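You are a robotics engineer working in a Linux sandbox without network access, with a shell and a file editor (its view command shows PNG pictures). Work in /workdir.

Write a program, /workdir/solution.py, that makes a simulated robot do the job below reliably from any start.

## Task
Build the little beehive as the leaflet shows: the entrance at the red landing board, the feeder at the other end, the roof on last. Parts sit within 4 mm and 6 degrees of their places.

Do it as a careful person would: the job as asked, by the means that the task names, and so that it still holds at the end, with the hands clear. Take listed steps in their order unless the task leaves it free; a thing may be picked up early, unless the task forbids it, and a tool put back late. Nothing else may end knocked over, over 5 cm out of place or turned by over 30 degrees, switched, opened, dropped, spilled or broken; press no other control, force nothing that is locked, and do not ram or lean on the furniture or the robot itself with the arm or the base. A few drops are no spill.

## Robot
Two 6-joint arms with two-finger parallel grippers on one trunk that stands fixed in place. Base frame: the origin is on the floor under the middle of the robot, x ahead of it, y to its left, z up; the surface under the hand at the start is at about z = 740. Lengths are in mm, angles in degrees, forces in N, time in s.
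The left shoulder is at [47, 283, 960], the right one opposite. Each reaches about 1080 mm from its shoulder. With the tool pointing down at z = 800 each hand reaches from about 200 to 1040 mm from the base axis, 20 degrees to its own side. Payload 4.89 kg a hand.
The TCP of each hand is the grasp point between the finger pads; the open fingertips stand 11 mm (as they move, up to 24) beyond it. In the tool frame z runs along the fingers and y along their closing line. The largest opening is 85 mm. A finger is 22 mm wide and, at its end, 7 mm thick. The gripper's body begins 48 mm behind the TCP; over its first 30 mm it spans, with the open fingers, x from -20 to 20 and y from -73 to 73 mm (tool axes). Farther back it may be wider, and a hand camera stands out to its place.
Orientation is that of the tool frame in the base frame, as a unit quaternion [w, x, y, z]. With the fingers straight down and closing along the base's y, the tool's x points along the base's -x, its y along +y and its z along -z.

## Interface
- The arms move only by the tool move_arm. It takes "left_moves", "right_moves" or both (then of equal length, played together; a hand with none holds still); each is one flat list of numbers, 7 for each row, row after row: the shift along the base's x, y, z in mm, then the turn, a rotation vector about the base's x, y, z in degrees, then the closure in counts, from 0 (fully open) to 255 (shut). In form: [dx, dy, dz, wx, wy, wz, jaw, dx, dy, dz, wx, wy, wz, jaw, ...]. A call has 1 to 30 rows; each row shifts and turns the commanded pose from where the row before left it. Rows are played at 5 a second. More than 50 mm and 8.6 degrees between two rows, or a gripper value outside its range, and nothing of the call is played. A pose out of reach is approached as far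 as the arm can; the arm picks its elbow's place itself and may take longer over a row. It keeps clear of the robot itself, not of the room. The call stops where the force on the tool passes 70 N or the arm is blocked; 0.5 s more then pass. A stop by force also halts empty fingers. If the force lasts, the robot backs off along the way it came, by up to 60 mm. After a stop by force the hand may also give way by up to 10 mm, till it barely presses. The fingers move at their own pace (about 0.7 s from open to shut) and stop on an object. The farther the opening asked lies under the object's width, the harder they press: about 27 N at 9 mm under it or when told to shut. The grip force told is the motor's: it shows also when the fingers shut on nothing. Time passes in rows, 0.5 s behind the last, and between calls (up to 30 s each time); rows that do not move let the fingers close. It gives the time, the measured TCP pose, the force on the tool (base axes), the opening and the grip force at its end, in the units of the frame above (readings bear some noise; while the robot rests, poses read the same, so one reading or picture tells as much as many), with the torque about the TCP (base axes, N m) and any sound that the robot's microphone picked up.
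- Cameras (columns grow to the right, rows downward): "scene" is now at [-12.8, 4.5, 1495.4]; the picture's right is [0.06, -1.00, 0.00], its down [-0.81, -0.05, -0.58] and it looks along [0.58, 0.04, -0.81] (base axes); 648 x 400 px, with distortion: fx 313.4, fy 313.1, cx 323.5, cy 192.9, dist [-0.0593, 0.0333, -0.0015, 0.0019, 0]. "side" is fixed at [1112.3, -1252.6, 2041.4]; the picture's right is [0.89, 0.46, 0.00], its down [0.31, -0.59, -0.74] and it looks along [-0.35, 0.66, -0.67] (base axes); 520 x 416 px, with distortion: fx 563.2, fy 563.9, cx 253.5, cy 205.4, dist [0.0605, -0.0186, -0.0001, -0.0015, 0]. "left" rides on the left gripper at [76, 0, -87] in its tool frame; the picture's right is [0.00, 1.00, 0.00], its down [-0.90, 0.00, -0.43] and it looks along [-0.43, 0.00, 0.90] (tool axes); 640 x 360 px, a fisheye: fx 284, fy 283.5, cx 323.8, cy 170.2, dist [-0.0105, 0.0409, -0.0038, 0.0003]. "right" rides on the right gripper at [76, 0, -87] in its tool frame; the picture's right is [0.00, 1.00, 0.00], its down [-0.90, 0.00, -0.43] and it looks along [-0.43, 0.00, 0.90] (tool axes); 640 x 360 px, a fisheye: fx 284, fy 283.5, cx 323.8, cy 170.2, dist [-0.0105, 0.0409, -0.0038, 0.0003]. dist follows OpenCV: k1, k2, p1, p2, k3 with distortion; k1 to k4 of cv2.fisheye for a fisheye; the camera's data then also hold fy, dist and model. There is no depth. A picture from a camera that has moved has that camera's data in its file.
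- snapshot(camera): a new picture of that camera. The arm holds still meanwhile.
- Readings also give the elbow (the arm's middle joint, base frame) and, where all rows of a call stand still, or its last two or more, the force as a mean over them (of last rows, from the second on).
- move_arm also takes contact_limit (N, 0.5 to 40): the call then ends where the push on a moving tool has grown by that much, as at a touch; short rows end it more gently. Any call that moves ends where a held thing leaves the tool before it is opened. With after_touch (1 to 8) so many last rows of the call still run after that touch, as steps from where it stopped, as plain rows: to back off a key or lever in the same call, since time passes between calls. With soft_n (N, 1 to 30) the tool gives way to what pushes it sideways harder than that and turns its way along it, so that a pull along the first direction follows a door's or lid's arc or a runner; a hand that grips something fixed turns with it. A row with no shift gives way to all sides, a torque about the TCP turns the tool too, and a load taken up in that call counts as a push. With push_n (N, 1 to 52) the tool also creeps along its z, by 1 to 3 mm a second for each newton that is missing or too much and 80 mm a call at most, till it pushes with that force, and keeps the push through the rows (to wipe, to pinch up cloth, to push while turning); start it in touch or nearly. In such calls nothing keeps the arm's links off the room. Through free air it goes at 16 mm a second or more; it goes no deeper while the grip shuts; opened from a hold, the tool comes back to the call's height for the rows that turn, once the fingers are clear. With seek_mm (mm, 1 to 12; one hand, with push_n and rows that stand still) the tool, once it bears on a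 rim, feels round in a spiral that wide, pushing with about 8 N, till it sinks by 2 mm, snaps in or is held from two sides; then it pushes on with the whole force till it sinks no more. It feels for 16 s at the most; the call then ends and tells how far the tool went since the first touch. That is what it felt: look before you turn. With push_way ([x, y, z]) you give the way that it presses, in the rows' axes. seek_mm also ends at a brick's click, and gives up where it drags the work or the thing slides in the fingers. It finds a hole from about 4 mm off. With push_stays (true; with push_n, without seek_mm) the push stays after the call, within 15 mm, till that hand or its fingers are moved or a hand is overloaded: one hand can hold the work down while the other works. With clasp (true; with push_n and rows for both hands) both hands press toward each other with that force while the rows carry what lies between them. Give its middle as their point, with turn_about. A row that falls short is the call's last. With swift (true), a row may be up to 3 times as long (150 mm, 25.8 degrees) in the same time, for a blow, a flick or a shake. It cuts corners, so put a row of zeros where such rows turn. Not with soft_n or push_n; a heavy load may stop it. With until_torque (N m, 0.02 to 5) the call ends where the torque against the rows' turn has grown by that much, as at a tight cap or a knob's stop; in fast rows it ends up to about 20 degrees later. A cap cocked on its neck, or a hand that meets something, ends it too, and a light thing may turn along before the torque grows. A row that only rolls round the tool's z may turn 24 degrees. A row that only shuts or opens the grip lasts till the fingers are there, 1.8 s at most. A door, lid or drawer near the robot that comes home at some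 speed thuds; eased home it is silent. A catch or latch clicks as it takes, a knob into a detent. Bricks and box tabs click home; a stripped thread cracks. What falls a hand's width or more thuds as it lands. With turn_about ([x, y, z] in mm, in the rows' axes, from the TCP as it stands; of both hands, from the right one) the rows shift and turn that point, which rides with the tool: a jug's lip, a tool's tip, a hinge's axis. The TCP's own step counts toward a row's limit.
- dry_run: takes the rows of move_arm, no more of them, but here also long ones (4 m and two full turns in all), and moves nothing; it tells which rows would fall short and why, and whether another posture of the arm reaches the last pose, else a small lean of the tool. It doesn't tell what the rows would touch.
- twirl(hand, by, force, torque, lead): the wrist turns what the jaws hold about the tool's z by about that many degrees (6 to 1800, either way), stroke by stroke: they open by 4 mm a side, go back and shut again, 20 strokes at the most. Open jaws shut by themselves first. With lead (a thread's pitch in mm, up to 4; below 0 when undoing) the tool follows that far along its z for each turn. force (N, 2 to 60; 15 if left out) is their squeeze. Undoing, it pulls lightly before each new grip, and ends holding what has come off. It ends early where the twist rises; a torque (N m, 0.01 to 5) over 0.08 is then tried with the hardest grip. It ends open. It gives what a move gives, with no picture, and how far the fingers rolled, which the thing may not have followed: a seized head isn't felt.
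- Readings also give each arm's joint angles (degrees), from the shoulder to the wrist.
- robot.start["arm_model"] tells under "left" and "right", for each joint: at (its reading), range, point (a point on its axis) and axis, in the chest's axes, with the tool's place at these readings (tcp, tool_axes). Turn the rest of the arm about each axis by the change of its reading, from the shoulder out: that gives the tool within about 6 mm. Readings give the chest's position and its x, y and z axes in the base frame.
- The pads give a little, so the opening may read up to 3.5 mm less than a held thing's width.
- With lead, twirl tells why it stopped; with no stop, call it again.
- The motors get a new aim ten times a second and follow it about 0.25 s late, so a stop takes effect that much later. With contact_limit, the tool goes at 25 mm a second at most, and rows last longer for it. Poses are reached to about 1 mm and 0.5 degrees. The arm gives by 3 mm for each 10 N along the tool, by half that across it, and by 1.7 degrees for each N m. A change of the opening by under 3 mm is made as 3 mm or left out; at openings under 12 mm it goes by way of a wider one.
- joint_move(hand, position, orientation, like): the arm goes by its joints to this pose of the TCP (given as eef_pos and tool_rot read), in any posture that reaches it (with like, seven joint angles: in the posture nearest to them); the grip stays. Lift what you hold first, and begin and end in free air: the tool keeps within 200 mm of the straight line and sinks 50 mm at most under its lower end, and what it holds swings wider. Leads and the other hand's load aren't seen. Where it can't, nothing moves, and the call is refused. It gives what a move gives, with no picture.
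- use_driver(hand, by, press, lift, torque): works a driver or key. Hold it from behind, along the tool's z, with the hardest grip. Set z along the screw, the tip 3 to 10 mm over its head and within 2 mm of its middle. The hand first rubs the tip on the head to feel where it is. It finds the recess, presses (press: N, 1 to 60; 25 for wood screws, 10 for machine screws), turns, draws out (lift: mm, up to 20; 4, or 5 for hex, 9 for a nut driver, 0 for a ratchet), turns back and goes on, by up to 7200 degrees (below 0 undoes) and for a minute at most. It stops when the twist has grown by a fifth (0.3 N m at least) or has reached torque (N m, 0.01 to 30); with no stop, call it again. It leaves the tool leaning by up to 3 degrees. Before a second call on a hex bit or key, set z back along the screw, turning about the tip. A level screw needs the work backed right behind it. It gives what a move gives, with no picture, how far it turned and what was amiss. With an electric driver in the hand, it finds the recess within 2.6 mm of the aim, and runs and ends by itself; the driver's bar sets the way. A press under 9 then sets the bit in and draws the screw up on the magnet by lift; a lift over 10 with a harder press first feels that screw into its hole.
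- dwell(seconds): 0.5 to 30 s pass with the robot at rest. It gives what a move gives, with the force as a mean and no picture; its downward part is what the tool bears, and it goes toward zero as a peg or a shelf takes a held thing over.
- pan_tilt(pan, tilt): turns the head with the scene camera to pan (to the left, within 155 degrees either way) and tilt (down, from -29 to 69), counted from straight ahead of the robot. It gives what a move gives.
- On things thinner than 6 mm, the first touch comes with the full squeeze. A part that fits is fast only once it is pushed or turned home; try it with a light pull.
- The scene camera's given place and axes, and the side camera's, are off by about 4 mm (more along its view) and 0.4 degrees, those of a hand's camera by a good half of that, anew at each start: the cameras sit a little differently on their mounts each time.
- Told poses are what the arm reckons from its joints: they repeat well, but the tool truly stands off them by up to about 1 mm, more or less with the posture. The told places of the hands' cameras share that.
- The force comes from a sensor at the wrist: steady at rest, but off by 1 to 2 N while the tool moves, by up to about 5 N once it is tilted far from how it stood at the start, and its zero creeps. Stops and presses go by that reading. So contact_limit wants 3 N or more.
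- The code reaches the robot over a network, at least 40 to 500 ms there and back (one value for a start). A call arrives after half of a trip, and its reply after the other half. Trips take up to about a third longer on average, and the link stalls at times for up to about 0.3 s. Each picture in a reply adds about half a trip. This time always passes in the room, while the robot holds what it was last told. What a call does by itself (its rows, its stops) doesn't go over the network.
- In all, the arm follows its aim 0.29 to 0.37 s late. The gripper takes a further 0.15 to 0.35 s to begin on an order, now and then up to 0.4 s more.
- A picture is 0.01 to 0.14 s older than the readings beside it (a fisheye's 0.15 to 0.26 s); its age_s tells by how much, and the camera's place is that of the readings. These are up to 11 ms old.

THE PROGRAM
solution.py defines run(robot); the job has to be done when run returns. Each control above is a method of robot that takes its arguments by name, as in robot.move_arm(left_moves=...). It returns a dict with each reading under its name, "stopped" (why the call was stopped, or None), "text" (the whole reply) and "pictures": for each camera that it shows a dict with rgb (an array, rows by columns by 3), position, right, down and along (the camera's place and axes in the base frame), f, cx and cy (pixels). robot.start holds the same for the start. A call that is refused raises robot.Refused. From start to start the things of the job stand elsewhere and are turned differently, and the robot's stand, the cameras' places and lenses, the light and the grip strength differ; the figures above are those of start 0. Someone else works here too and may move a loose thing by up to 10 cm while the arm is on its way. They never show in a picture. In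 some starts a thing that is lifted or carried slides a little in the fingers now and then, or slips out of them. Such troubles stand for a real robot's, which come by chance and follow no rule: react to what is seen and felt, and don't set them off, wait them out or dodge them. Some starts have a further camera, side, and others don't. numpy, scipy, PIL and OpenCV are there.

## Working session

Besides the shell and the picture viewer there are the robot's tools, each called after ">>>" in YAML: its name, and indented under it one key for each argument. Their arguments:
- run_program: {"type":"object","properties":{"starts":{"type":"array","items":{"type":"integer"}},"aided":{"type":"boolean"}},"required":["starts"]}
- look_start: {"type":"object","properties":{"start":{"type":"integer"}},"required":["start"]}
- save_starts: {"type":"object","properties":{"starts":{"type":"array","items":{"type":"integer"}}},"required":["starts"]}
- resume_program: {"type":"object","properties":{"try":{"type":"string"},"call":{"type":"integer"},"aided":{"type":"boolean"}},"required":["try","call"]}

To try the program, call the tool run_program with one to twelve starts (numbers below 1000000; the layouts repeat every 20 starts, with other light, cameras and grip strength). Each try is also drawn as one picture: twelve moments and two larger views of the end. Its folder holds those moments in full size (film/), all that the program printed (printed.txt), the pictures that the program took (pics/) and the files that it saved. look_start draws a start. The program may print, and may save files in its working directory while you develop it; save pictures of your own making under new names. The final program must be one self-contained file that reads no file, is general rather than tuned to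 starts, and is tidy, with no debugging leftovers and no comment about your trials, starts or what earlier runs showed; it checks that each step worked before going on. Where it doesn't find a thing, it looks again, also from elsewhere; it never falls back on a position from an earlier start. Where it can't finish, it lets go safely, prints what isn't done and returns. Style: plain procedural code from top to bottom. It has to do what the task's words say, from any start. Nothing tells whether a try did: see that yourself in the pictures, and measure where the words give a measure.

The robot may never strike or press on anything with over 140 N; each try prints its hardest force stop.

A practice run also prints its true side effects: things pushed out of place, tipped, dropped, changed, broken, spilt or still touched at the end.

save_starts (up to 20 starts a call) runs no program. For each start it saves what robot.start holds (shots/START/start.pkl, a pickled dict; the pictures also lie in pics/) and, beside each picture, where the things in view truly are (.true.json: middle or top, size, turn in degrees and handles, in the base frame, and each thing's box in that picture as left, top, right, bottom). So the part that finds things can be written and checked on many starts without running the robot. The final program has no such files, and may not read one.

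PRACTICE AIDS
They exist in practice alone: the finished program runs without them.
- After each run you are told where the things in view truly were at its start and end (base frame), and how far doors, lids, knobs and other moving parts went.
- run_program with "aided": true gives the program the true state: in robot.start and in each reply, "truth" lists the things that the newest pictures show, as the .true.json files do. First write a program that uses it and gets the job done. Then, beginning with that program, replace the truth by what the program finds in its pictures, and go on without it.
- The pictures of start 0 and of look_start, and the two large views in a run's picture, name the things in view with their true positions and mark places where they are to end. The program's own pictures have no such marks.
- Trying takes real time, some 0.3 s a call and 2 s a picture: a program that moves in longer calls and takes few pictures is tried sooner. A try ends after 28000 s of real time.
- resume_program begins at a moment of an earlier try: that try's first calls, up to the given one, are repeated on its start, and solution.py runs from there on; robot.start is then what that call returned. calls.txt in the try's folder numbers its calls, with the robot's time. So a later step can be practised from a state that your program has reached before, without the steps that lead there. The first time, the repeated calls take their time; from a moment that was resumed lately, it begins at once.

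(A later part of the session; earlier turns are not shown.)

>>> run_program:
  starts: [22,34,20,31,29,23,13,15,16,17,18,27]
  aided: true

```text
start 22: the program ran to its end; ended at 1026 s after 419 calls; force stops 0; side effects: none; picture: runs/013_start22/film.png
truly, at the start (base frame, mm): grooved post middle [320.0, 30.0, 810.0], turned -90.0 degrees; grooved post middle [320.0, -28.0, 810.0], turned -90.0 degrees; grooved post middle [320.0, -86.0, 810.0], turned -90.0 degrees; grooved post middle [320.0, -144.0, 810.0], turned -90.0 degrees; notched side wall middle [602.0, 218.0, 803.0], turned -90.0 degrees; notched side wall middle [560.0, 218.0, 803.0], turned -90.0 degrees; plain end wall middle [518.0, 288.0, 803.0], turned -90.0 degrees; entrance wall middle [513.0, 148.0, 803.0], turned -90.0 degrees; entrance slide middle [635.0, -254.0, 747.0], turned -11.0 degrees; syrup feeder middle [667.0, -406.0, 787.0], turned -167.0 degrees; comb frame middle [552.0, -361.0, 800.0], turned -90.0 degrees; comb frame middle [552.0, -397.0, 800.0], turned -90.0 degrees; comb frame middle [552.0, -433.0, 800.0], turned -90.0 degrees; comb frame middle [552.0, -469.0, 800.0], turned -90.0 degrees; comb frame middle [552.0, -505.0, 800.0], turned -90.0 degrees; crown board middle [348.0, -441.0, 752.0], turned -87.0 degrees
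truly, at the end (base frame, mm): grooved post middle [552.0, -208.0, 815.0], turned -90.0 degrees; grooved post middle [553.0, 28.0, 815.0], turned 0.0 degrees; grooved post middle [418.0, 28.0, 815.0], turned 90.0 degrees; grooved post middle [418.0, -208.0, 815.0], turned -179.0 degrees; notched side wall middle [418.0, -89.0, 819.0], turned -90.0 degrees; notched side wall middle [553.0, -89.0, 819.0], turned -90.0 degrees; plain end wall middle [485.0, 29.0, 819.0], turned 0.0 degrees; entrance wall middle [485.0, -212.0, 819.0], turned 0.0 degrees; entrance slide middle [485.0, -224.0, 787.0], turned 0.0 degrees; syrup feeder middle [486.0, 2.0, 827.0], turned 90.0 degrees; comb frame middle [486.0, -35.0, 828.0], turned -90.0 degrees; comb frame middle [486.0, -71.0, 828.0], turned -90.0 degrees; comb frame middle [486.0, -143.0, 828.0], turned -90.0 degrees; comb frame middle [485.0, -107.0, 828.0], turned -90.0 degrees; comb frame middle [485.0, -179.0, 828.0], turned -90.0 degrees; crown board middle [486.0, -89.0, 886.0], turned -90.0 degrees
The hive is built.

start 34: the program ran to its end; ended at 1086 s after 475 calls; force stops 0; side effects: none; picture: runs/013_start34/film.png
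truly, at the start (base frame, mm): grooved post middle [470.0, 130.0, 810.0], turned -90.0 degrees; grooved post middle [470.0, 72.0, 810.0], turned -90.0 degrees; grooved post middle [470.0, 14.0, 810.0], turned -90.0 degrees; grooved post middle [470.0, -44.0, 810.0], turned -90.0 degrees; notched side wall middle [752.0, 318.0, 803.0], turned -90.0 degrees; notched side wall middle [710.0, 318.0, 803.0], turned -90.0 degrees; plain end wall middle [668.0, 388.0, 803.0], turned -90.0 degrees; entrance wall middle [663.0, 248.0, 803.0], turned -90.0 degrees; entrance slide middle [519.0, -35.0, 747.0], turned 90.0 degrees; syrup feeder middle [702.0, -225.0, 799.0], turned -90.0 degrees; comb frame middle [702.0, -261.0, 800.0], turned -90.0 degrees; comb frame middle [702.0, -297.0, 800.0], turned -90.0 degrees; comb frame middle [702.0, -333.0, 800.0], turned -90.0 degrees; comb frame middle [702.0, -369.0, 800.0], turned -90.0 degrees; comb frame middle [702.0, -405.0, 800.0], turned -90.0 degrees; crown board middle [498.0, -343.0, 752.0], turned -93.0 degrees
truly, at the end (base frame, mm): grooved post middle [702.0, -108.0, 815.0], turned -90.0 degrees; grooved post middle [568.0, 129.0, 815.0], turned 90.0 degrees; grooved post middle [702.0, 129.0, 815.0], turned 0.0 degrees; grooved post middle [568.0, -108.0, 815.0], turned 179.0 degrees; notched side wall middle [568.0, 11.0, 819.0], turned -90.0 degrees; notched side wall middle [702.0, 11.0, 819.0], turned -90.0 degrees; plain end wall middle [635.0, 128.0, 819.0], turned 0.0 degrees; entrance wall middle [634.0, -113.0, 819.0], turned 0.0 degrees; entrance slide middle [635.0, -125.0, 787.0], turned 0.0 degrees; syrup feeder middle [636.0, 101.0, 827.0], turned 90.0 degrees; comb frame middle [636.0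, 29.0, 828.0], turned -90.0 degrees; comb frame middle [635.0, 65.0, 828.0], turned -90.0 degrees; comb frame middle [635.0, -43.0, 828.0], turned -90.0 degrees; comb frame middle [635.0, -7.0, 828.0], turned -90.0 degrees; comb frame middle [635.0, -79.0, 828.0], turned -90.0 degrees; crown board middle [635.0, 11.0, 886.0], turned -90.0 degrees
The hive is built.

start 20: the program ran to its end; ended at 1014 s after 404 calls; force stops 0; side effects: none; picture: runs/013_start20/film.png
truly, at the start (base frame, mm): grooved post middle [370.0, 130.0, 810.0], turned -90.0 degrees; grooved post middle [370.0, 72.0, 810.0], turned -90.0 degrees; grooved post middle [370.0, 14.0, 810.0], turned -90.0 degrees; grooved post middle [370.0, -44.0, 810.0], turned -90.0 degrees; notched side wall middle [652.0, 318.0, 803.0], turned -90.0 degrees; notched side wall middle [610.0, 318.0, 803.0], turned -90.0 degrees; plain end wall middle [568.0, 388.0, 803.0], turned -90.0 degrees; entrance wall middle [563.0, 248.0, 803.0], turned -90.0 degrees; entrance slide middle [662.0, 104.0, 747.0], turned -134.0 degrees; syrup feeder middle [602.0, -225.0, 799.0], turned -90.0 degrees; comb frame middle [602.0, -261.0, 800.0], turned -90.0 degrees; comb frame middle [602.0, -297.0, 800.0], turned -90.0 degrees; comb frame middle [602.0, -333.0, 800.0], turned -90.0 degrees; comb frame middle [602.0, -369.0, 800.0], turned -90.0 degrees; comb frame middle [602.0, -405.0, 800.0], turned -90.0 degrees; crown board middle [406.0, -357.0, 752.0], turned -89.0 degrees
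truly, at the end (base frame, mm): grooved post middle [468.0, -108.0, 816.0], turned -180.0 degrees; grooved post middle [468.0, 128.0, 815.0], turned 90.0 degrees; grooved post middle [602.0, -108.0, 816.0], turned -90.0 degrees; grooved post middle [602.0, 128.0, 815.0], turned 0.0 degrees; notched side wall middle [467.0, 11.0, 819.0], turned 90.0 degrees; notched side wall middle [601.0, 11.0, 819.0], turned -90.0 degrees; plain end wall middle [534.0, 128.0, 819.0], turned 0.0 degrees; entrance wall middle [534.0, -113.0, 819.0], turned 0.0 degrees; entrance slide middle [534.0, -125.0, 787.0], turned 0.0 degrees; syrup feeder middle [535.0, 102.0, 827.0], turned 90.0 degrees; comb frame middle [534.0, 65.0, 828.0], turned -90.0 degrees; comb frame middle [535.0, -43.0, 828.0], turned -90.0 degrees; comb frame middle [535.0, -7.0, 828.0], turned -90.0 degrees; comb frame middle [534.0, 29.0, 828.0], turned -90.0 degrees; comb frame middle [534.0, -80.0, 828.0], turned -90.0 degrees; crown board middle [535.0, 11.0, 886.0], turned -90.0 degrees
The hive is built.

start 31: the program ran to its end; ended at 1159 s after 522 calls; force stops 4, the hardest at 77 N; side effects: none; picture: runs/013_start31/film.png
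truly, at the start (base frame, mm): grooved post middle [270.0, 230.0, 810.0], turned -90.0 degrees; grooved post middle [270.0, 172.0, 810.0], turned -90.0 degrees; grooved post middle [270.0, 114.0, 810.0], turned -90.0 degrees; grooved post middle [270.0, 56.0, 810.0], turned -90.0 degrees; notched side wall middle [552.0, 418.0, 803.0], turned -90.0 degrees; notched side wall middle [510.0, 418.0, 803.0], turned -90.0 degrees; plain end wall middle [468.0, 488.0, 803.0], turned -90.0 degrees; entrance wall middle [463.0, 348.0, 803.0], turned -90.0 degrees; entrance slide middle [591.0, 128.0, 747.0], turned -178.0 degrees; syrup feeder middle [502.0, -125.0, 799.0], turned -90.0 degrees; comb frame middle [502.0, -161.0, 800.0], turned -90.0 degrees; comb frame middle [502.0, -197.0, 800.0], turned -90.0 degrees; comb frame middle [502.0, -233.0, 800.0], turned -90.0 degrees; comb frame middle [502.0, -269.0, 800.0], turned -90.0 degrees; comb frame middle [502.0, -305.0, 800.0], turned -90.0 degrees; crown board middle [300.0, -245.0, 752.0], turned -84.0 degrees
truly, at the end (base frame, mm): grooved post middle [381.0, -51.0, 816.0], turned -178.0 degrees; grooved post middle [373.0, 187.0, 816.0], turned 93.0 degrees; grooved post middle [507.0, 192.0, 816.0], turned 3.0 degrees; grooved post middle [516.0, -47.0, 816.0], turned -88.0 degrees; notched side wall middle [377.0, 68.0, 819.0], turned 92.0 degrees; notched side wall middle [512.0, 73.0, 819.0], turned -88.0 degrees; plain end wall middle [440.0, 190.0, 819.0], turned 2.0 degrees; entrance wall middle [449.0, -54.0, 819.0], turned 2.0 degrees; entrance slide middle [450.0, -65.0, 787.0], turned 2.0 degrees; syrup feeder middle [443.0, 160.0, 827.0], turned 93.0 degrees; comb frame middle [439.0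, 124.0, 828.0], turned -88.0 degrees; comb frame middle [442.0, 16.0, 828.0], turned -88.0 degrees; comb frame middle [442.0, 52.0, 828.0], turned -88.0 degrees; comb frame middle [441.0, 88.0, 828.0], turned -88.0 degrees; comb frame middle [443.0, -20.0, 828.0], turned -88.0 degrees; crown board middle [456.0, 30.0, 892.0], turned -88.0 degrees
Not fitted: roof

start 29: the program ran to its end; ended at 1227 s after 525 calls; force stops 0; side effects: none; picture: runs/013_start29/film.png
truly, at the start (base frame, mm): grooved post middle [470.0, 130.0, 810.0], turned -90.0 degrees; grooved post middle [470.0, 72.0, 810.0], turned -90.0 degrees; grooved post middle [470.0, 14.0, 810.0], turned -90.0 degrees; grooved post middle [470.0, -44.0, 810.0], turned -90.0 degrees; notched side wall middle [752.0, 318.0, 803.0], turned -90.0 degrees; notched side wall middle [710.0, 318.0, 803.0], turned -90.0 degrees; plain end wall middle [668.0, 388.0, 803.0], turned -90.0 degrees; entrance wall middle [663.0, 248.0, 803.0], turned -90.0 degrees; entrance slide middle [499.0, 203.0, 747.0], turned 143.0 degrees; syrup feeder middle [702.0, -225.0, 799.0], turned -90.0 degrees; comb frame middle [702.0, -261.0, 800.0], turned -90.0 degrees; comb frame middle [702.0, -297.0, 800.0], turned -90.0 degrees; comb frame middle [702.0, -333.0, 800.0], turned -90.0 degrees; comb frame middle [702.0, -369.0, 800.0], turned -90.0 degrees; comb frame middle [702.0, -405.0, 800.0], turned -90.0 degrees; crown board middle [531.0, -383.0, 752.0], turned -91.0 degrees
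truly, at the end (base frame, mm): grooved post middle [569.0, -84.0, 816.0], turned -176.0 degrees; grooved post middle [567.0, 152.0, 816.0], turned 90.0 degrees; grooved post middle [701.0, 153.0, 816.0], turned 0.0 degrees; grooved post middle [703.0, -84.0, 816.0], turned -93.0 degrees; notched side wall middle [567.0, 35.0, 819.0], turned -90.0 degrees; notched side wall middle [702.0, 36.0, 819.0], turned 90.0 degrees; plain end wall middle [633.0, 152.0, 819.0], turned 0.0 degrees; entrance wall middle [636.0, -88.0, 819.0], turned 0.0 degrees; entrance slide middle [434.0, -219.0, 751.0], turned -15.0 degrees; syrup feeder middle [702.0, -225.0, 799.0], turned -90.0 degrees; comb frame middle [702.0, -261.0, 800.0], turned -90.0 degrees; comb frame middle [702.0, -297.0, 800.0], turned -90.0 degrees; comb frame middle [702.0, -333.0, 800.0], turned -90.0 degrees; comb frame middle [702.0, -369.0, 800.0], turned -90.0 degrees; comb frame middle [702.0, -405.0, 800.0], turned -90.0 degrees; crown board middle [531.0, -383.0, 752.0], turned -91.0 degrees
Not fitted: slide, feeder, frame, frame, frame, frame, frame, crown board, cork, roof

start 23: the program ran to its end; ended at 986 s after 438 calls; force stops 0; side effects: none; picture: runs/013_start23/film.png
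truly, at the start (base frame, mm): grooved post middle [270.0, 130.0, 810.0], turned -90.0 degrees; grooved post middle [270.0, 72.0, 810.0], turned -90.0 degrees; grooved post middle [270.0, 14.0, 810.0], turned -90.0 degrees; grooved post middle [270.0, -44.0, 810.0], turned -90.0 degrees; notched side wall middle [552.0, 318.0, 803.0], turned -90.0 degrees; notched side wall middle [510.0, 318.0, 803.0], turned -90.0 degrees; plain end wall middle [468.0, 388.0, 803.0], turned -90.0 degrees; entrance wall middle [463.0, 248.0, 803.0], turned -90.0 degrees; entrance slide middle [270.0, -86.0, 781.0], turned 0.0 degrees; syrup feeder middle [502.0, -225.0, 799.0], turned -90.0 degrees; comb frame middle [502.0, -261.0, 800.0], turned -90.0 degrees; comb frame middle [502.0, -297.0, 800.0], turned -90.0 degrees; comb frame middle [502.0, -333.0, 800.0], turned -90.0 degrees; comb frame middle [502.0, -369.0, 800.0], turned -90.0 degrees; comb frame middle [502.0, -405.0, 800.0], turned -90.0 degrees; crown board middle [295.0, -348.0, 752.0], turned -93.0 degrees
truly, at the end (base frame, mm): grooved post middle [292.0, -145.0, 762.0], turned 109.0 degrees; grooved post middle [368.0, 129.0, 815.0], turned 90.0 degrees; grooved post middle [502.0, -108.0, 815.0], turned -90.0 degrees; grooved post middle [502.0, 129.0, 815.0], turned 0.0 degrees; notched side wall middle [369.0, 11.0, 819.0], turned -90.0 degrees; notched side wall middle [503.0, 11.0, 819.0], turned -90.0 degrees; plain end wall middle [434.0, 129.0, 819.0], turned 0.0 degrees; entrance wall middle [435.0, -113.0, 819.0], turned 0.0 degrees; entrance slide middle [435.0, -125.0, 787.0], turned 0.0 degrees; syrup feeder middle [436.0, 101.0, 827.0], turned 90.0 degrees; comb frame middle [436.0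, -79.0, 828.0], turned -90.0 degrees; comb frame middle [436.0, 29.0, 828.0], turned -89.0 degrees; comb frame middle [436.0, -43.0, 828.0], turned -90.0 degrees; comb frame middle [436.0, -7.0, 828.0], turned -89.0 degrees; comb frame middle [436.0, 65.0, 828.0], turned -90.0 degrees; crown board middle [436.0, 10.0, 886.0], turned -90.0 degrees
Not fitted: cork, roof

start 13: the program ran to its end; ended at 1695 s after 723 calls; force stops 0; side effects: none; picture: runs/013_start13/film.png
truly, at the start (base frame, mm): grooved post middle [270.0, 230.0, 810.0], turned -90.0 degrees; grooved post middle [270.0, 172.0, 810.0], turned -90.0 degrees; grooved post middle [270.0, 114.0, 810.0], turned -90.0 degrees; grooved post middle [270.0, 56.0, 810.0], turned -90.0 degrees; notched side wall middle [552.0, 418.0, 803.0], turned -90.0 degrees; notched side wall middle [510.0, 418.0, 803.0], turned -90.0 degrees; plain end wall middle [468.0, 488.0, 803.0], turned -90.0 degrees; entrance wall middle [463.0, 348.0, 803.0], turned -90.0 degrees; entrance slide middle [270.0, 14.0, 781.0], turned 0.0 degrees; syrup feeder middle [502.0, -125.0, 799.0], turned -90.0 degrees; comb frame middle [502.0, -161.0, 800.0], turned -90.0 degrees; comb frame middle [502.0, -197.0, 800.0], turned -90.0 degrees; comb frame middle [502.0, -233.0, 800.0], turned -90.0 degrees; comb frame middle [502.0, -269.0, 800.0], turned -90.0 degrees; comb frame middle [502.0, -305.0, 800.0], turned -90.0 degrees; crown board middle [315.0, -225.0, 752.0], turned -87.0 degrees
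truly, at the end (base frame, mm): grooved post middle [382.0, -49.0, 816.0], turned -180.0 degrees; grooved post middle [381.0, 189.0, 816.0], turned 91.0 degrees; grooved post middle [517.0, 189.0, 816.0], turned -3.0 degrees; grooved post middle [516.0, -49.0, 816.0], turned -90.0 degrees; notched side wall middle [382.0, 70.0, 819.0], turned -90.0 degrees; notched side wall middle [516.0, 70.0, 819.0], turned -90.0 degrees; plain end wall middle [448.0, 189.0, 819.0], turned 0.0 degrees; entrance wall middle [450.0, -54.0, 819.0], turned 0.0 degrees; entrance slide middle [451.0, -65.0, 787.0], turned 0.0 degrees; syrup feeder middle [447.0, 160.0, 827.0], turned 90.0 degrees; comb frame middle [448.0, -20.0, 828.0], turned -90.0 degrees; comb frame middle [448.0, 16.0, 828.0], turned -90.0 degrees; comb frame middle [448.0, 52.0, 828.0], turned -90.0 degrees; comb frame middle [448.0, 88.0, 828.0], turned -90.0 degrees; comb frame middle [447.0, 124.0, 828.0], turned -90.0 degrees; crown board middle [449.0, 65.0, 891.0], turned -89.0 degrees
Not fitted: roof

start 15: the program ran to its end; ended at 1327 s after 585 calls; force stops 0; side effects: none; picture: runs/013_start15/film.png
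truly, at the start (base frame, mm): grooved post middle [470.0, 130.0, 810.0], turned -90.0 degrees; grooved post middle [470.0, 72.0, 810.0], turned -90.0 degrees; grooved post middle [470.0, 14.0, 810.0], turned -90.0 degrees; grooved post middle [470.0, -44.0, 810.0], turned -90.0 degrees; notched side wall middle [752.0, 318.0, 803.0], turned -90.0 degrees; notched side wall middle [710.0, 318.0, 803.0], turned -90.0 degrees; plain end wall middle [668.0, 388.0, 803.0], turned -90.0 degrees; entrance wall middle [663.0, 248.0, 803.0], turned -90.0 degrees; entrance slide middle [470.0, -86.0, 781.0], turned 0.0 degrees; syrup feeder middle [702.0, -225.0, 799.0], turned -90.0 degrees; comb frame middle [702.0, -261.0, 800.0], turned -90.0 degrees; comb frame middle [702.0, -297.0, 800.0], turned -90.0 degrees; comb frame middle [702.0, -333.0, 800.0], turned -90.0 degrees; comb frame middle [702.0, -369.0, 800.0], turned -90.0 degrees; comb frame middle [702.0, -405.0, 800.0], turned -90.0 degrees; crown board middle [498.0, -363.0, 752.0], turned -92.0 degrees
truly, at the end (base frame, mm): grooved post middle [711.0, -112.0, 831.0], turned -77.0 degrees; grooved post middle [703.0, 128.0, 816.0], turned 0.0 degrees; grooved post middle [568.0, 128.0, 815.0], turned 90.0 degrees; grooved post middle [568.0, -108.0, 815.0], turned 180.0 degrees; notched side wall middle [702.0, 11.0, 819.0], turned -90.0 degrees; notched side wall middle [568.0, 11.0, 819.0], turned 90.0 degrees; plain end wall middle [635.0, 129.0, 819.0], turned 0.0 degrees; entrance wall middle [634.0, -114.0, 819.0], turned 0.0 degrees; entrance slide middle [635.0, -125.0, 787.0], turned 0.0 degrees; syrup feeder middle [635.0, 101.0, 827.0], turned 90.0 degrees; comb frame middle [632.0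, -80.0, 828.0], turned -90.0 degrees; comb frame middle [634.0, -43.0, 828.0], turned -90.0 degrees; comb frame middle [634.0, -8.0, 828.0], turned -90.0 degrees; comb frame middle [636.0, 29.0, 828.0], turned -90.0 degrees; comb frame middle [634.0, 65.0, 828.0], turned -90.0 degrees; crown board middle [598.0, -63.0, 893.0], turned -92.0 degrees
Not fitted: crown board, cork, roof

start 16: the program ran to its end; ended at 986 s after 445 calls; force stops 0; side effects: none; picture: runs/013_start16/film.png
truly, at the start (base frame, mm): grooved post middle [370.0, 130.0, 810.0], turned -90.0 degrees; grooved post middle [370.0, 72.0, 810.0], turned -90.0 degrees; grooved post middle [370.0, 14.0, 810.0], turned -90.0 degrees; grooved post middle [370.0, -44.0, 810.0], turned -90.0 degrees; notched side wall middle [652.0, 318.0, 803.0], turned -90.0 degrees; notched side wall middle [610.0, 318.0, 803.0], turned -90.0 degrees; plain end wall middle [568.0, 388.0, 803.0], turned -90.0 degrees; entrance wall middle [563.0, 248.0, 803.0], turned -90.0 degrees; entrance slide middle [370.0, -86.0, 781.0], turned 0.0 degrees; syrup feeder middle [602.0, -225.0, 799.0], turned -90.0 degrees; comb frame middle [602.0, -261.0, 800.0], turned -90.0 degrees; comb frame middle [602.0, -297.0, 800.0], turned -90.0 degrees; comb frame middle [602.0, -333.0, 800.0], turned -90.0 degrees; comb frame middle [602.0, -369.0, 800.0], turned -90.0 degrees; comb frame middle [602.0, -405.0, 800.0], turned -90.0 degrees; crown board middle [403.0, -330.0, 752.0], turned -94.0 degrees
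truly, at the end (base frame, mm): grooved post middle [468.0, -108.0, 815.0], turned 179.0 degrees; grooved post middle [469.0, 128.0, 815.0], turned 90.0 degrees; grooved post middle [602.0, -109.0, 815.0], turned -90.0 degrees; grooved post middle [603.0, 128.0, 815.0], turned 0.0 degrees; notched side wall middle [469.0, 11.0, 819.0], turned -90.0 degrees; notched side wall middle [603.0, 10.0, 819.0], turned -90.0 degrees; plain end wall middle [536.0, 128.0, 819.0], turned 0.0 degrees; entrance wall middle [535.0, -113.0, 819.0], turned 0.0 degrees; entrance slide middle [535.0, -124.0, 787.0], turned 0.0 degrees; syrup feeder middle [536.0, 101.0, 827.0], turned 90.0 degrees; comb frame middle [535.0, 64.0, 828.0], turned -90.0 degrees; comb frame middle [536.0, 28.0, 828.0], turned -90.0 degrees; comb frame middle [536.0, -44.0, 828.0], turned -90.0 degrees; comb frame middle [536.0, -8.0, 828.0], turned -90.0 degrees; comb frame middle [536.0, -80.0, 828.0], turned -90.0 degrees; crown board middle [535.0, 10.0, 886.0], turned -90.0 degrees
The hive is built.

start 17: the program ran to its end; ended at 1054 s after 400 calls; force stops 0; side effects: none; picture: runs/013_start17/film.png
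truly, at the start (base frame, mm): grooved post middle [320.0, 30.0, 810.0], turned -90.0 degrees; grooved post middle [320.0, -28.0, 810.0], turned -90.0 degrees; grooved post middle [320.0, -86.0, 810.0], turned -90.0 degrees; grooved post middle [320.0, -144.0, 810.0], turned -90.0 degrees; notched side wall middle [602.0, 218.0, 803.0], turned -90.0 degrees; notched side wall middle [560.0, 218.0, 803.0], turned -90.0 degrees; plain end wall middle [518.0, 288.0, 803.0], turned -90.0 degrees; entrance wall middle [513.0, 148.0, 803.0], turned -90.0 degrees; entrance slide middle [320.0, -186.0, 781.0], turned 0.0 degrees; syrup feeder middle [552.0, -325.0, 799.0], turned -90.0 degrees; comb frame middle [552.0, -361.0, 800.0], turned -90.0 degrees; comb frame middle [552.0, -397.0, 800.0], turned -90.0 degrees; comb frame middle [552.0, -433.0, 800.0], turned -90.0 degrees; comb frame middle [552.0, -469.0, 800.0], turned -90.0 degrees; comb frame middle [552.0, -505.0, 800.0], turned -90.0 degrees; crown board middle [356.0, -471.0, 752.0], turned -94.0 degrees
truly, at the end (base frame, mm): grooved post middle [418.0, -208.0, 815.0], turned 180.0 degrees; grooved post middle [418.0, 28.0, 815.0], turned 90.0 degrees; grooved post middle [552.0, 28.0, 815.0], turned 0.0 degrees; grooved post middle [552.0, -208.0, 815.0], turned -89.0 degrees; notched side wall middle [418.0, -89.0, 819.0], turned 90.0 degrees; notched side wall middle [552.0, -90.0, 819.0], turned -90.0 degrees; plain end wall middle [485.0, 29.0, 819.0], turned 0.0 degrees; entrance wall middle [485.0, -213.0, 819.0], turned 0.0 degrees; entrance slide middle [485.0, -225.0, 787.0], turned 0.0 degrees; syrup feeder middle [486.0, 0.0, 827.0], turned 90.0 degrees; comb frame middle [485.0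, -35.0, 828.0], turned -90.0 degrees; comb frame middle [485.0, -144.0, 828.0], turned -90.0 degrees; comb frame middle [485.0, -107.0, 828.0], turned -90.0 degrees; comb frame middle [486.0, -72.0, 828.0], turned -90.0 degrees; comb frame middle [484.0, -180.0, 828.0], turned -90.0 degrees; crown board middle [485.0, -90.0, 886.0], turned -90.0 degrees
The hive is built.

start 18: the program ran to its end; ended at 888 s after 393 calls; force stops 0; side effects: none; picture: runs/013_start18/film.png
truly, at the start (base frame, mm): grooved post middle [370.0, 80.0, 810.0], turned -90.0 degrees; grooved post middle [370.0, 22.0, 810.0], turned -90.0 degrees; grooved post middle [370.0, -36.0, 810.0], turned -90.0 degrees; grooved post middle [370.0, -94.0, 810.0], turned -90.0 degrees; notched side wall middle [652.0, 268.0, 803.0], turned -90.0 degrees; notched side wall middle [610.0, 268.0, 803.0], turned -90.0 degrees; plain end wall middle [568.0, 338.0, 803.0], turned -90.0 degrees; entrance wall middle [563.0, 198.0, 803.0], turned -90.0 degrees; entrance slide middle [370.0, -136.0, 781.0], turned 0.0 degrees; syrup feeder middle [602.0, -275.0, 799.0], turned -90.0 degrees; comb frame middle [602.0, -311.0, 800.0], turned -90.0 degrees; comb frame middle [602.0, -347.0, 800.0], turned -90.0 degrees; comb frame middle [602.0, -383.0, 800.0], turned -90.0 degrees; comb frame middle [602.0, -419.0, 800.0], turned -90.0 degrees; comb frame middle [602.0, -455.0, 800.0], turned -90.0 degrees; crown board middle [418.0, -412.0, 752.0], turned -88.0 degrees
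truly, at the end (base frame, mm): grooved post middle [468.0, -158.0, 815.0], turned -180.0 degrees; grooved post middle [468.0, 78.0, 815.0], turned 90.0 degrees; grooved post middle [602.0, -158.0, 815.0], turned -90.0 degrees; grooved post middle [602.0, 78.0, 815.0], turned -2.0 degrees; notched side wall middle [467.0, -40.0, 819.0], turned 90.0 degrees; notched side wall middle [601.0, -39.0, 819.0], turned -90.0 degrees; plain end wall middle [534.0, 78.0, 819.0], turned 0.0 degrees; entrance wall middle [534.0, -163.0, 819.0], turned 0.0 degrees; entrance slide middle [534.0, -175.0, 787.0], turned 0.0 degrees; syrup feeder middle [534.0, 50.0, 827.0], turned 90.0 degrees; comb frame middle [535.0, 15.0, 828.0], turned -90.0 degrees; comb frame middle [534.0, -22.0, 828.0], turned -90.0 degrees; comb frame middle [535.0, -94.0, 828.0], turned -90.0 degrees; comb frame middle [537.0, -58.0, 828.0], turned -90.0 degrees; comb frame middle [534.0, -130.0, 828.0], turned -90.0 degrees; crown board middle [534.0, -40.0, 886.0], turned -90.0 degrees
The hive is built.

start 27: the program ran to its end; ended at 1332 s after 494 calls; force stops 0; side effects: none; picture: runs/013_start27/film.png
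truly, at the start (base frame, mm): grooved post middle [320.0, 30.0, 810.0], turned -90.0 degrees; grooved post middle [320.0, -28.0, 810.0], turned -90.0 degrees; grooved post middle [320.0, -86.0, 810.0], turned -90.0 degrees; grooved post middle [320.0, -144.0, 810.0], turned -90.0 degrees; notched side wall middle [602.0, 218.0, 803.0], turned -90.0 degrees; notched side wall middle [560.0, 218.0, 803.0], turned -90.0 degrees; plain end wall middle [518.0, 288.0, 803.0], turned -90.0 degrees; entrance wall middle [513.0, 148.0, 803.0], turned -90.0 degrees; entrance slide middle [320.0, -186.0, 781.0], turned 0.0 degrees; syrup feeder middle [552.0, -325.0, 799.0], turned -90.0 degrees; comb frame middle [552.0, -361.0, 800.0], turned -90.0 degrees; comb frame middle [552.0, -397.0, 800.0], turned -90.0 degrees; comb frame middle [552.0, -433.0, 800.0], turned -90.0 degrees; comb frame middle [552.0, -469.0, 800.0], turned -90.0 degrees; comb frame middle [552.0, -505.0, 800.0], turned -90.0 degrees; crown board middle [346.0, -427.0, 752.0], turned -87.0 degrees
truly, at the end (base frame, mm): grooved post middle [418.0, -208.0, 815.0], turned 179.0 degrees; grooved post middle [418.0, 28.0, 815.0], turned 90.0 degrees; grooved post middle [553.0, 29.0, 815.0], turned 0.0 degrees; grooved post middle [552.0, -208.0, 815.0], turned -92.0 degrees; notched side wall middle [419.0, -89.0, 819.0], turned 90.0 degrees; notched side wall middle [553.0, -89.0, 819.0], turned -90.0 degrees; plain end wall middle [485.0, 29.0, 819.0], turned 0.0 degrees; entrance wall middle [485.0, -213.0, 819.0], turned 0.0 degrees; entrance slide middle [485.0, -224.0, 787.0], turned 0.0 degrees; syrup feeder middle [486.0, 2.0, 827.0], turned 90.0 degrees; comb frame middle [485.0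, -35.0, 828.0], turned -89.0 degrees; comb frame middle [486.0, -71.0, 828.0], turned -90.0 degrees; comb frame middle [485.0, -143.0, 828.0], turned -90.0 degrees; comb frame middle [486.0, -107.0, 828.0], turned -90.0 degrees; comb frame middle [485.0, -179.0, 828.0], turned -90.0 degrees; crown board middle [485.0, -89.0, 886.0], turned -90.0 degrees
The hive is built.
```

```bash
cd /workdir; ls; ls src dev; wc -l src/*.py; ls runs | tail -30
```

```text
__pycache__
dev
pics
runs
shots
solution.py
src
start0
v
dev:
base0.py
build.sh
cal.pkl
cam0.py
dv.py
ev.py
lib.py
mont.py
mount16.pkl
mv.py
sum.py
survey0.py
t1.py
t10.py
t11.py
t12.py
t13.py
t14.py
t15.py
t16.py
t17.py
t18.py
t19.py
t2.py
t20.py
t21.py
t22.py
t23.py
t3.py
t4.py
t5.py
t6.py
t7.py
t8.py
t9.py
tail.py
tail_dry.py
things.pkl

src:
00_head.py
10_geometry.py
20_models.py
30_camera.py
40_fit.py
50_find.py
55_identify.py
60_motion.py
70_plan.py
75_survey.py
80_job.py
   12 src/00_head.py
  148 src/10_geometry.py
   93 src/20_models.py
   61 src/30_camera.py
  165 src/40_fit.py
   96 src/50_find.py
  117 src/55_identify.py
  178 src/60_motion.py
  106 src/70_plan.py
  118 src/75_survey.py
  232 src/80_job.py
 1326 total
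009_start5
010_start3
010_start4
010_start6
010_start7
011_start0
011_start1
011_start10
011_start11
011_start12
011_start14
011_start19
011_start2
011_start3
011_start7
011_start8
011_start9
012_start11
013_start13
013_start15
013_start16
013_start17
013_start18
013_start20
013_start22
013_start23
013_start27
013_start29
013_start31
013_start34
```

```bash
cd /workdir; cat src/00_head.py src/10_geometry.py src/20_models.py src/30_camera.py
```

```text
"""Builds the little beehive of the leaflet.

The robot surveys the bench with its hand cameras, calibrates them on the floor board and
then fits the parts in the leaflet's order. Each part is found by its colour and outline,
measured again in the fingers, lowered under a force limit and checked in a picture.
Poses are 4 x 4 matrices in the base frame; lengths are in mm, angles in degrees.
"""
import cv2
import numpy as np
from scipy.spatial.transform import Rotation, Slerp


# ---------------------------------------------------------------- geometry

def vec(*values):
    return np.array(values, float)


def unit(v):
    return v / np.linalg.norm(v)


def shift(x=0.0, y=0.0, z=0.0):
    pose = np.eye(4)
    pose[:3, 3] = x, y, z
    return pose


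def turn(x=0.0, y=0.0, z=0.0):
    """The pose that turns by this rotation vector, in degrees."""
    pose = np.eye(4)
    pose[:3, :3] = cv2.Rodrigues(np.radians(vec(x, y, z)))[0]
    return pose


def inv(pose):
    return np.linalg.inv(pose)


def apply(pose, points):
    return np.asarray(points, float) @ pose[:3, :3].T + pose[:3, 3]


def nudge(step):
    """The pose of a small step: three shifts in mm, three turns in degrees."""
    return shift(*step[:3]) @ turn(*step[3:])


def step_of(pose):
    return np.r_[pose[:3, 3], Rotation.from_matrix(pose[:3, :3]).as_rotvec(degrees=True)]


def distance(pose, other):
    return np.linalg.norm(pose[:3, 3] - other[:3, 3])


def yaw_of(pose):
    return np.degrees(np.arctan2(pose[1, 0], pose[0, 0]))


def lean_of(pose):
    return np.degrees(np.arccos(np.clip(pose[2, 2], -1, 1)))


def upright(pose):
    return shift(*pose[:3, 3]) @ turn(z=yaw_of(pose))


def wrap(angle):
    return (angle + 180) % 360 - 180


def box(x0, x1, y0, y1, z0, z1):
    return [sorted((x0, x1)), sorted((y0, y1)), sorted((z0, z1))]


def slab(width, depth, z0, z1, x=0.0, y=0.0):
    return box(x - width / 2, x + width / 2, y - depth / 2, y + depth / 2, z0, z1)


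def depth_outside(boxes, points):
    """How far each point lies from the nearest box; below 0 inside one."""
    gap = np.maximum(boxes[:, :, 0] - points[:, None], points[:, None] - boxes[:, :, 1])
    return (np.linalg.norm(np.maximum(gap, 0), axis=2) + np.minimum(gap.max(2), 0)).min(1)


def first_hit(boxes, starts, rays):
    """How far each ray goes until it enters a box; infinite if it meets none."""
    rays = np.where(np.abs(rays) < 1e-9, 1e-9, rays)[..., None, :]
    near = (boxes[:, :, 0] + 0.1 - starts[..., None, :]) / rays
    far = (boxes[:, :, 1] - 0.1 - starts[..., None, :]) / rays
    enter = np.maximum(np.minimum(near, far).max(-1), 0)
    return np.where(enter < np.maximum(near, far).min(-1), enter, np.inf).min(-1)


def separation(pose, boxes, other_pose, other_boxes, sweep):
    """The least gap between two sets of boxes while the first moves by the sweep; below 0 if they overlap."""
    own, other = pose[:3, :3].T, other_pose[:3, :3].T
    axes = np.vstack([own, other, np.cross(np.vstack([own, sweep])[:, None], np.vstack([own, other])).reshape(-1, 3)])
    length = np.linalg.norm(axes, axis=1)
    axes = (axes[length > 0.02] / length[length > 0.02, None]).T
    middles = (apply(pose, boxes.mean(2)) + sweep / 2) @ axes
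    radii = np.ptp(boxes, axis=2) @ np.abs(own @ axes) / 2 + np.abs(sweep @ axes) / 2
    other_middles = apply(other_pose, other_boxes.mean(2)) @ axes
    other_radii = np.ptp(other_boxes, axis=2) @ np.abs(other @ axes) / 2
    return (np.abs(middles[:, None] - other_middles) - radii[:, None] - other_radii).max(2).min()


def line(a, b, spacing=2.5):
    """Rows of point and direction along a straight edge."""
    a, b = vec(*a), vec(*b)
    length = np.linalg.norm(b - a)
    count = int(np.clip(round(length / spacing), 1, 8 + length / 8))
    along = (np.arange(count) + 0.5) / count
    if length > 6:
        along = (1 + along * (length - 2)) / length
    return np.c_[a + along[:, None] * (b - a), np.tile((b - a) / length, (count, 1))]


def outline(width, depth, z, x=0.0, y=0.0, spacing=2.5):
    corners = [(x + i * width / 2, y + j * depth / 2, z) for i, j in ((1, 1), (-1, 1), (-1, -1), (1, -1))]
    return np.vstack([line(corners[i - 1], corners[i], spacing) for i in range(4)])


def circle(radius, z, x=0.0, y=0.0):
    a = np.linspace(0, 2 * np.pi, int(8 + 2 * radius), endpoint=False)
    return np.c_[x + radius * np.cos(a), y + radius * np.sin(a), z + 0 * a, -np.sin(a), np.cos(a), 0 * a]


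def box_edges(boxes):
    """Samples of the convex edges of a union of boxes."""
    found = []
    for limits in boxes:
        for axis in range(3):
            a, b = (axis + 1) % 3, (axis + 2) % 3
            for i, j in ((0, 0), (0, 1), (1, 0), (1, 1)):
                ends = limits.T.copy()
                ends[:, a], ends[:, b] = limits[a, i], limits[b, j]
                edge = line(*ends)
                filled = 0
                for da, db in ((1, 1), (1, -1), (-1, 1), (-1, -1)):
                    probe = edge[:, :3].copy()
                    probe[:, a] += 0.2 * da
                    probe[:, b] += 0.2 * db
                    filled = filled + (depth_outside(boxes, probe) <= 0)
                found.append(edge[filled == 1])
    return np.vstack(found)


def disc(radius, z0, z1):
    """Boxes that together come close to an upright cylinder."""
    return [slab(2 * radius * a, 2 * radius * b, z0, z1) for a, b in ((0.97, 0.45), (0.77, 0.77), (0.45, 0.97))]


def shape(boxes, marks=(), plain=()):
    """A model: boxes with their edges, further edges (marks), and boxes without edges (plain)."""
    edges = [box_edges(np.array(boxes, float))] if len(boxes) else []
    return {"boxes": np.array(list(boxes) + list(plain), float), "edges": np.vstack([np.zeros((0, 6))] + edges + list(marks))}


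# ---------------------------------------------------------------- the kit and the hand
# The hive's frame lies on the floor board, midway between the mortises, x toward the entrance.
# Each part's frame lies at the middle of its foot, x along its length and z up.

FLOOR_HEIGHT = 24.0
HALF_LENGTH, HALF_WIDTH = 118.0, 67.0  # from the hive's middle to a post's
WALL_HEIGHT = 110.0
NOTCHES = (-90.0, -54.0, -18.0, 18.0, 54.0, 90.0)
NOTCH_DEPTH = 9.5
CORNERS = ((1, 1), (-1, 1), (-1, -1), (1, -1))
MORTISES = [outline(14.6, 14.6, 0, i * HALF_LENGTH, j * HALF_WIDTH, 1.5) for i, j in CORNERS]

RAILS = [box(s * 20, s * 32, -15, -11, 0, 32) for s in (-1, 1)] + [box(s * 26, s * 32, -11, -5, 0, 32) for s in (-1, 1)]
POST_SLOTS = (-33.0, -91.0, -149.0, -207.0)  # from the slide's holder

MODELS = {
    "floor": shape([], MORTISES + [outline(305.5, 174, 0, 14.75), outline(26.5, 169, 0, 153.1)],
                   [slab(305.5, 174, -FLOOR_HEIGHT, 0, 14.75)]),
    "landing board": shape([slab(26.5, 169, -1, 0)]),
    "post": shape([box(-8, 14, -8, 14, 0, 110), box(-14, -8, 5.5, 14, 0, 110), box(5.5, 14, -14, -8, 0, 110),
                   box(-14, -5.5, -14, -5.5, 0, 110)], plain=[slab(14, 14, -16, 0), slab(7, 7, 110, 119)]),
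    "side wall": shape([slab(219, 10, 0, WALL_HEIGHT - NOTCH_DEPTH)]
                       + [slab(18.3, 10, 0, WALL_HEIGHT, x) for x in (-72, -36, 0, 36, 72)]
                       + [box(s * 98.8, s * 109.5, -5, 5, 0, WALL_HEIGHT) for s in (-1, 1)]),
    "plain wall": shape([slab(117, 10, 0, WALL_HEIGHT)]),
    "entrance wall": shape([slab(117, 10, 11, WALL_HEIGHT)]
                           + [box(s * 17, s * 58.5, -5, 5, 0, 11) for s in (-1, 1)] + RAILS),
    "rails": shape(RAILS, plain=[slab(117, 10, 0, WALL_HEIGHT)]),
    "slide": shape([slab(50, 4.5, 0, 46), box(-7, 7, -19.5, -2, 26.5, 46)]),
    "feeder": shape([slab(103, 2.2, 0, 94, 0, s * 10.9) for s in (-1, 1)]
                    + [slab(2.2, 24, 0, 94, s * 50.4) for s in (-1, 1)]
                    + [slab(103, 24, 0, 2)] + [box(s * 51.5, s * 72, -8, 8, 85, 94) for s in (-1, 1)]),
    "frame": shape([slab(144, 16, 83, 92)],
                   plain=[slab(102, 12, 0, 6), slab(89, 2, 6, 83)] + [slab(7, 15, 6, 83, s * 47.5) for s in (-1, 1)]),
    "crown board": shape([slab(264, 162, 0, 8)] + [slab(264, 8, 8, 24, 0, s * 77) for s in (-1, 1)]
                         + [slab(8, 162, 8, 24, s * 128) for s in (-1, 1)]
                         + [slab(14, 146, 8, 24, s * 52) for s in (-1, 1)], [circle(15.2, 8)]),
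    "cork": shape([], [circle(18.9, 21.2), circle(18.9, 8.8)], disc(18, 9, 21) + disc(14, 0, 9)),
    "roof": shape([slab(281.5, 179.5, 0, 36.5), slab(120, 20, 36.5, 58.5)]),
    "post rack": shape([box(s * 3, s * 11, -24, 24, 0, 20) for s in (-1, 1)],
                       [outline(14.6, 14.6, 0, x, 0, 1.5) for x in POST_SLOTS] + [outline(261, 48, 0, -102.5)],
                       [slab(261, 48, -18, 0, -102.5)]),
    "rack": shape([]),
    "leaflet": shape([slab(421, 2, 0, 297)]),
    "leaflet's foot": shape([], [line((-210, -1, 0), (210, -1, 0))], [slab(421, 2, 0, 30)]),
    "table": shape([], plain=[slab(3000, 3000, -40, 0)]),
}

# For each kind of part: how many there are, its colour, the heights of its foot over the table in its rack
# or standing free, and the rack's boxes around it.
KINDS = {
    "post": (4, "wood", (18,), []),
    "side wall": (2, "blue", (8,), [slab(278, 46, -8, 0)]),
    "plain wall": (1, "yellow", (8,), [slab(140, 46, -8, 0)]),
    "entrance wall": (1, "yellow", (8,), [slab(140, 46, -8, 0)]),
    "frame": (5, "wood", (14,), [slab(10, 108, -14, 91, s * 67) for s in (-1, 1)]),
    "feeder": (1, "green", (12, 0), []),
    "crown board": (1, "wood", (0,), []),
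    "roof": (1, "grey", (0,), []),
    "cork": (1, "wood", (0,), []),
    "slide": (1, "red", (18,), []),
}

HAND_BODY = ([box(-20, 20, -40, 40, -95, -54), box(-57, -30, -20, 20, -114, -70)] + disc(40, -200, -82)
             + disc(55, -300, -190))
HAND_CAMERA = [box(58, 94, -16, 16, -106, -72), box(30, 70, -12, 12, -114, -94)]


def tip_reach(opening):
    """How far the fingertips stand beyond the TCP at this opening."""
    swing = 5.8 + opening / 2
    return -32.6 + np.sqrt(57.0 ** 2 - (swing - 12.0) ** 2)


def finger_boxes(opening):
    half, tip = opening / 2, tip_reach(opening)
    boxes = []
    for s in (-1, 1):
        boxes += [box(-11, 11, s * half, s * (half + 7.5), tip - 37.5, tip),
                  box(-11, 11, s * half, s * (half + 14), tip - 50, tip - 6.5),
                  box(-14, 14, s * half, s * (half + 32), tip - 55, tip - 36)]
        for part in np.linspace(0, 0.75, 4):
            inner = max(half * (1 - part - 0.25), min(half, 8))
            outer = (half + 32) + (part + 0.25) * (max(half + 32, 66) - half - 32)
            low = tip - 52
            boxes.append(box(-20, 20, s * inner, s * outer, low + (-75 - low) * (part + 0.25), low + (-75 - low) * part))
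    return boxes


def hand_boxes(opening):
    return np.array(finger_boxes(opening) + HAND_BODY + HAND_CAMERA, float)


# ---------------------------------------------------------------- cameras

CAMERA_ON_TOOL = shift(75.7, 0, -87) @ turn(z=90) @ turn(x=-25.5)
MOUNT = {"left": np.eye(4), "right": np.eye(4), "scene": np.eye(4)}  # corrections of the told camera poses


def make_view(camera, picture, tcp=None, opening=85.0):
    """A picture made ready for measuring. A hand camera is placed by its tool, whose position is tcp."""
    axes = np.array([picture["right"], picture["down"], picture["along"]], float).T
    told, tool = shift(*picture["position"]), None
    told[:3, :3] = Rotation.from_matrix(axes).as_matrix()
    if tcp is not None:
        tool = told @ inv(CAMERA_ON_TOOL)
        tool[:3, 3] = tcp
        told = tool @ CAMERA_ON_TOOL
    rgb = cv2.GaussianBlur(picture["rgb"].astype(np.float32) / 255, (0, 0), 0.7)
    return {"camera": camera, "told": told, "tool": tool, "opening": opening, "rgb": rgb,
            "lab": cv2.cvtColor(rgb, cv2.COLOR_RGB2Lab) * np.float32([1, 1.3, 1.3]),
            "focal": vec(picture["f"], picture.get("fy", picture["f"])),
            "centre": vec(picture["cx"], picture["cy"]),
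            "dist": vec(*picture["dist"]), "fisheye": picture["model"] == "fisheye"}


def eye_of(view):
    return view["told"] @ MOUNT[view["camera"]]


def to_pixels(view, points):
    """The pixels of points given in the camera's own frame."""
    k = view["dist"]
    if view["fisheye"]:
        radius = np.hypot(points[..., 0], points[..., 1]) + 1e-9
        angle = np.arctan2(radius, points[..., 2])
        a2 = np.minimum(angle, 1.5) ** 2
        flat = points[..., :2] * (angle * (1 + a2 * (k[0] + a2 * (k[1] + a2 * (k[2] + a2 * k[3])))) / radius)[..., None]
    else:
        x, y = (points[..., i] / np.maximum(points[..., 2], 1.0) for i in (0, 1))
        r2 = np.minimum(x * x + y * y, 3.0)
        radial = 1 + r2 * (k[0] + r2 * (k[1] + r2 * k[4]))
        flat = np.stack([x * radial + 2 * k[2] * x * y + k[3] * (r2 + 2 * x * x),
                         y * radial + 2 * k[3] * x * y + k[2] * (r2 + 2 * y * y)], -1)
    return flat * view["focal"] + view["centre"]


def project(view, points):
    return to_pixels(view, apply(inv(eye_of(view)), points))


def in_picture(view, pixels, margin=4):
    size = vec(*view["rgb"].shape[1::-1])
    inside = ((pixels > margin) & (pixels < size - 1 - margin)).all(-1)
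    if view["fisheye"]:
        inside &= np.linalg.norm(pixels - view["centre"], axis=-1) < 1.06 * view["focal"][0]
    return inside


def sample(image, pixels):
    maps = pixels.astype(np.float32)
    return cv2.remap(image, maps[..., 0], maps[..., 1], cv2.INTER_LINEAR)
```

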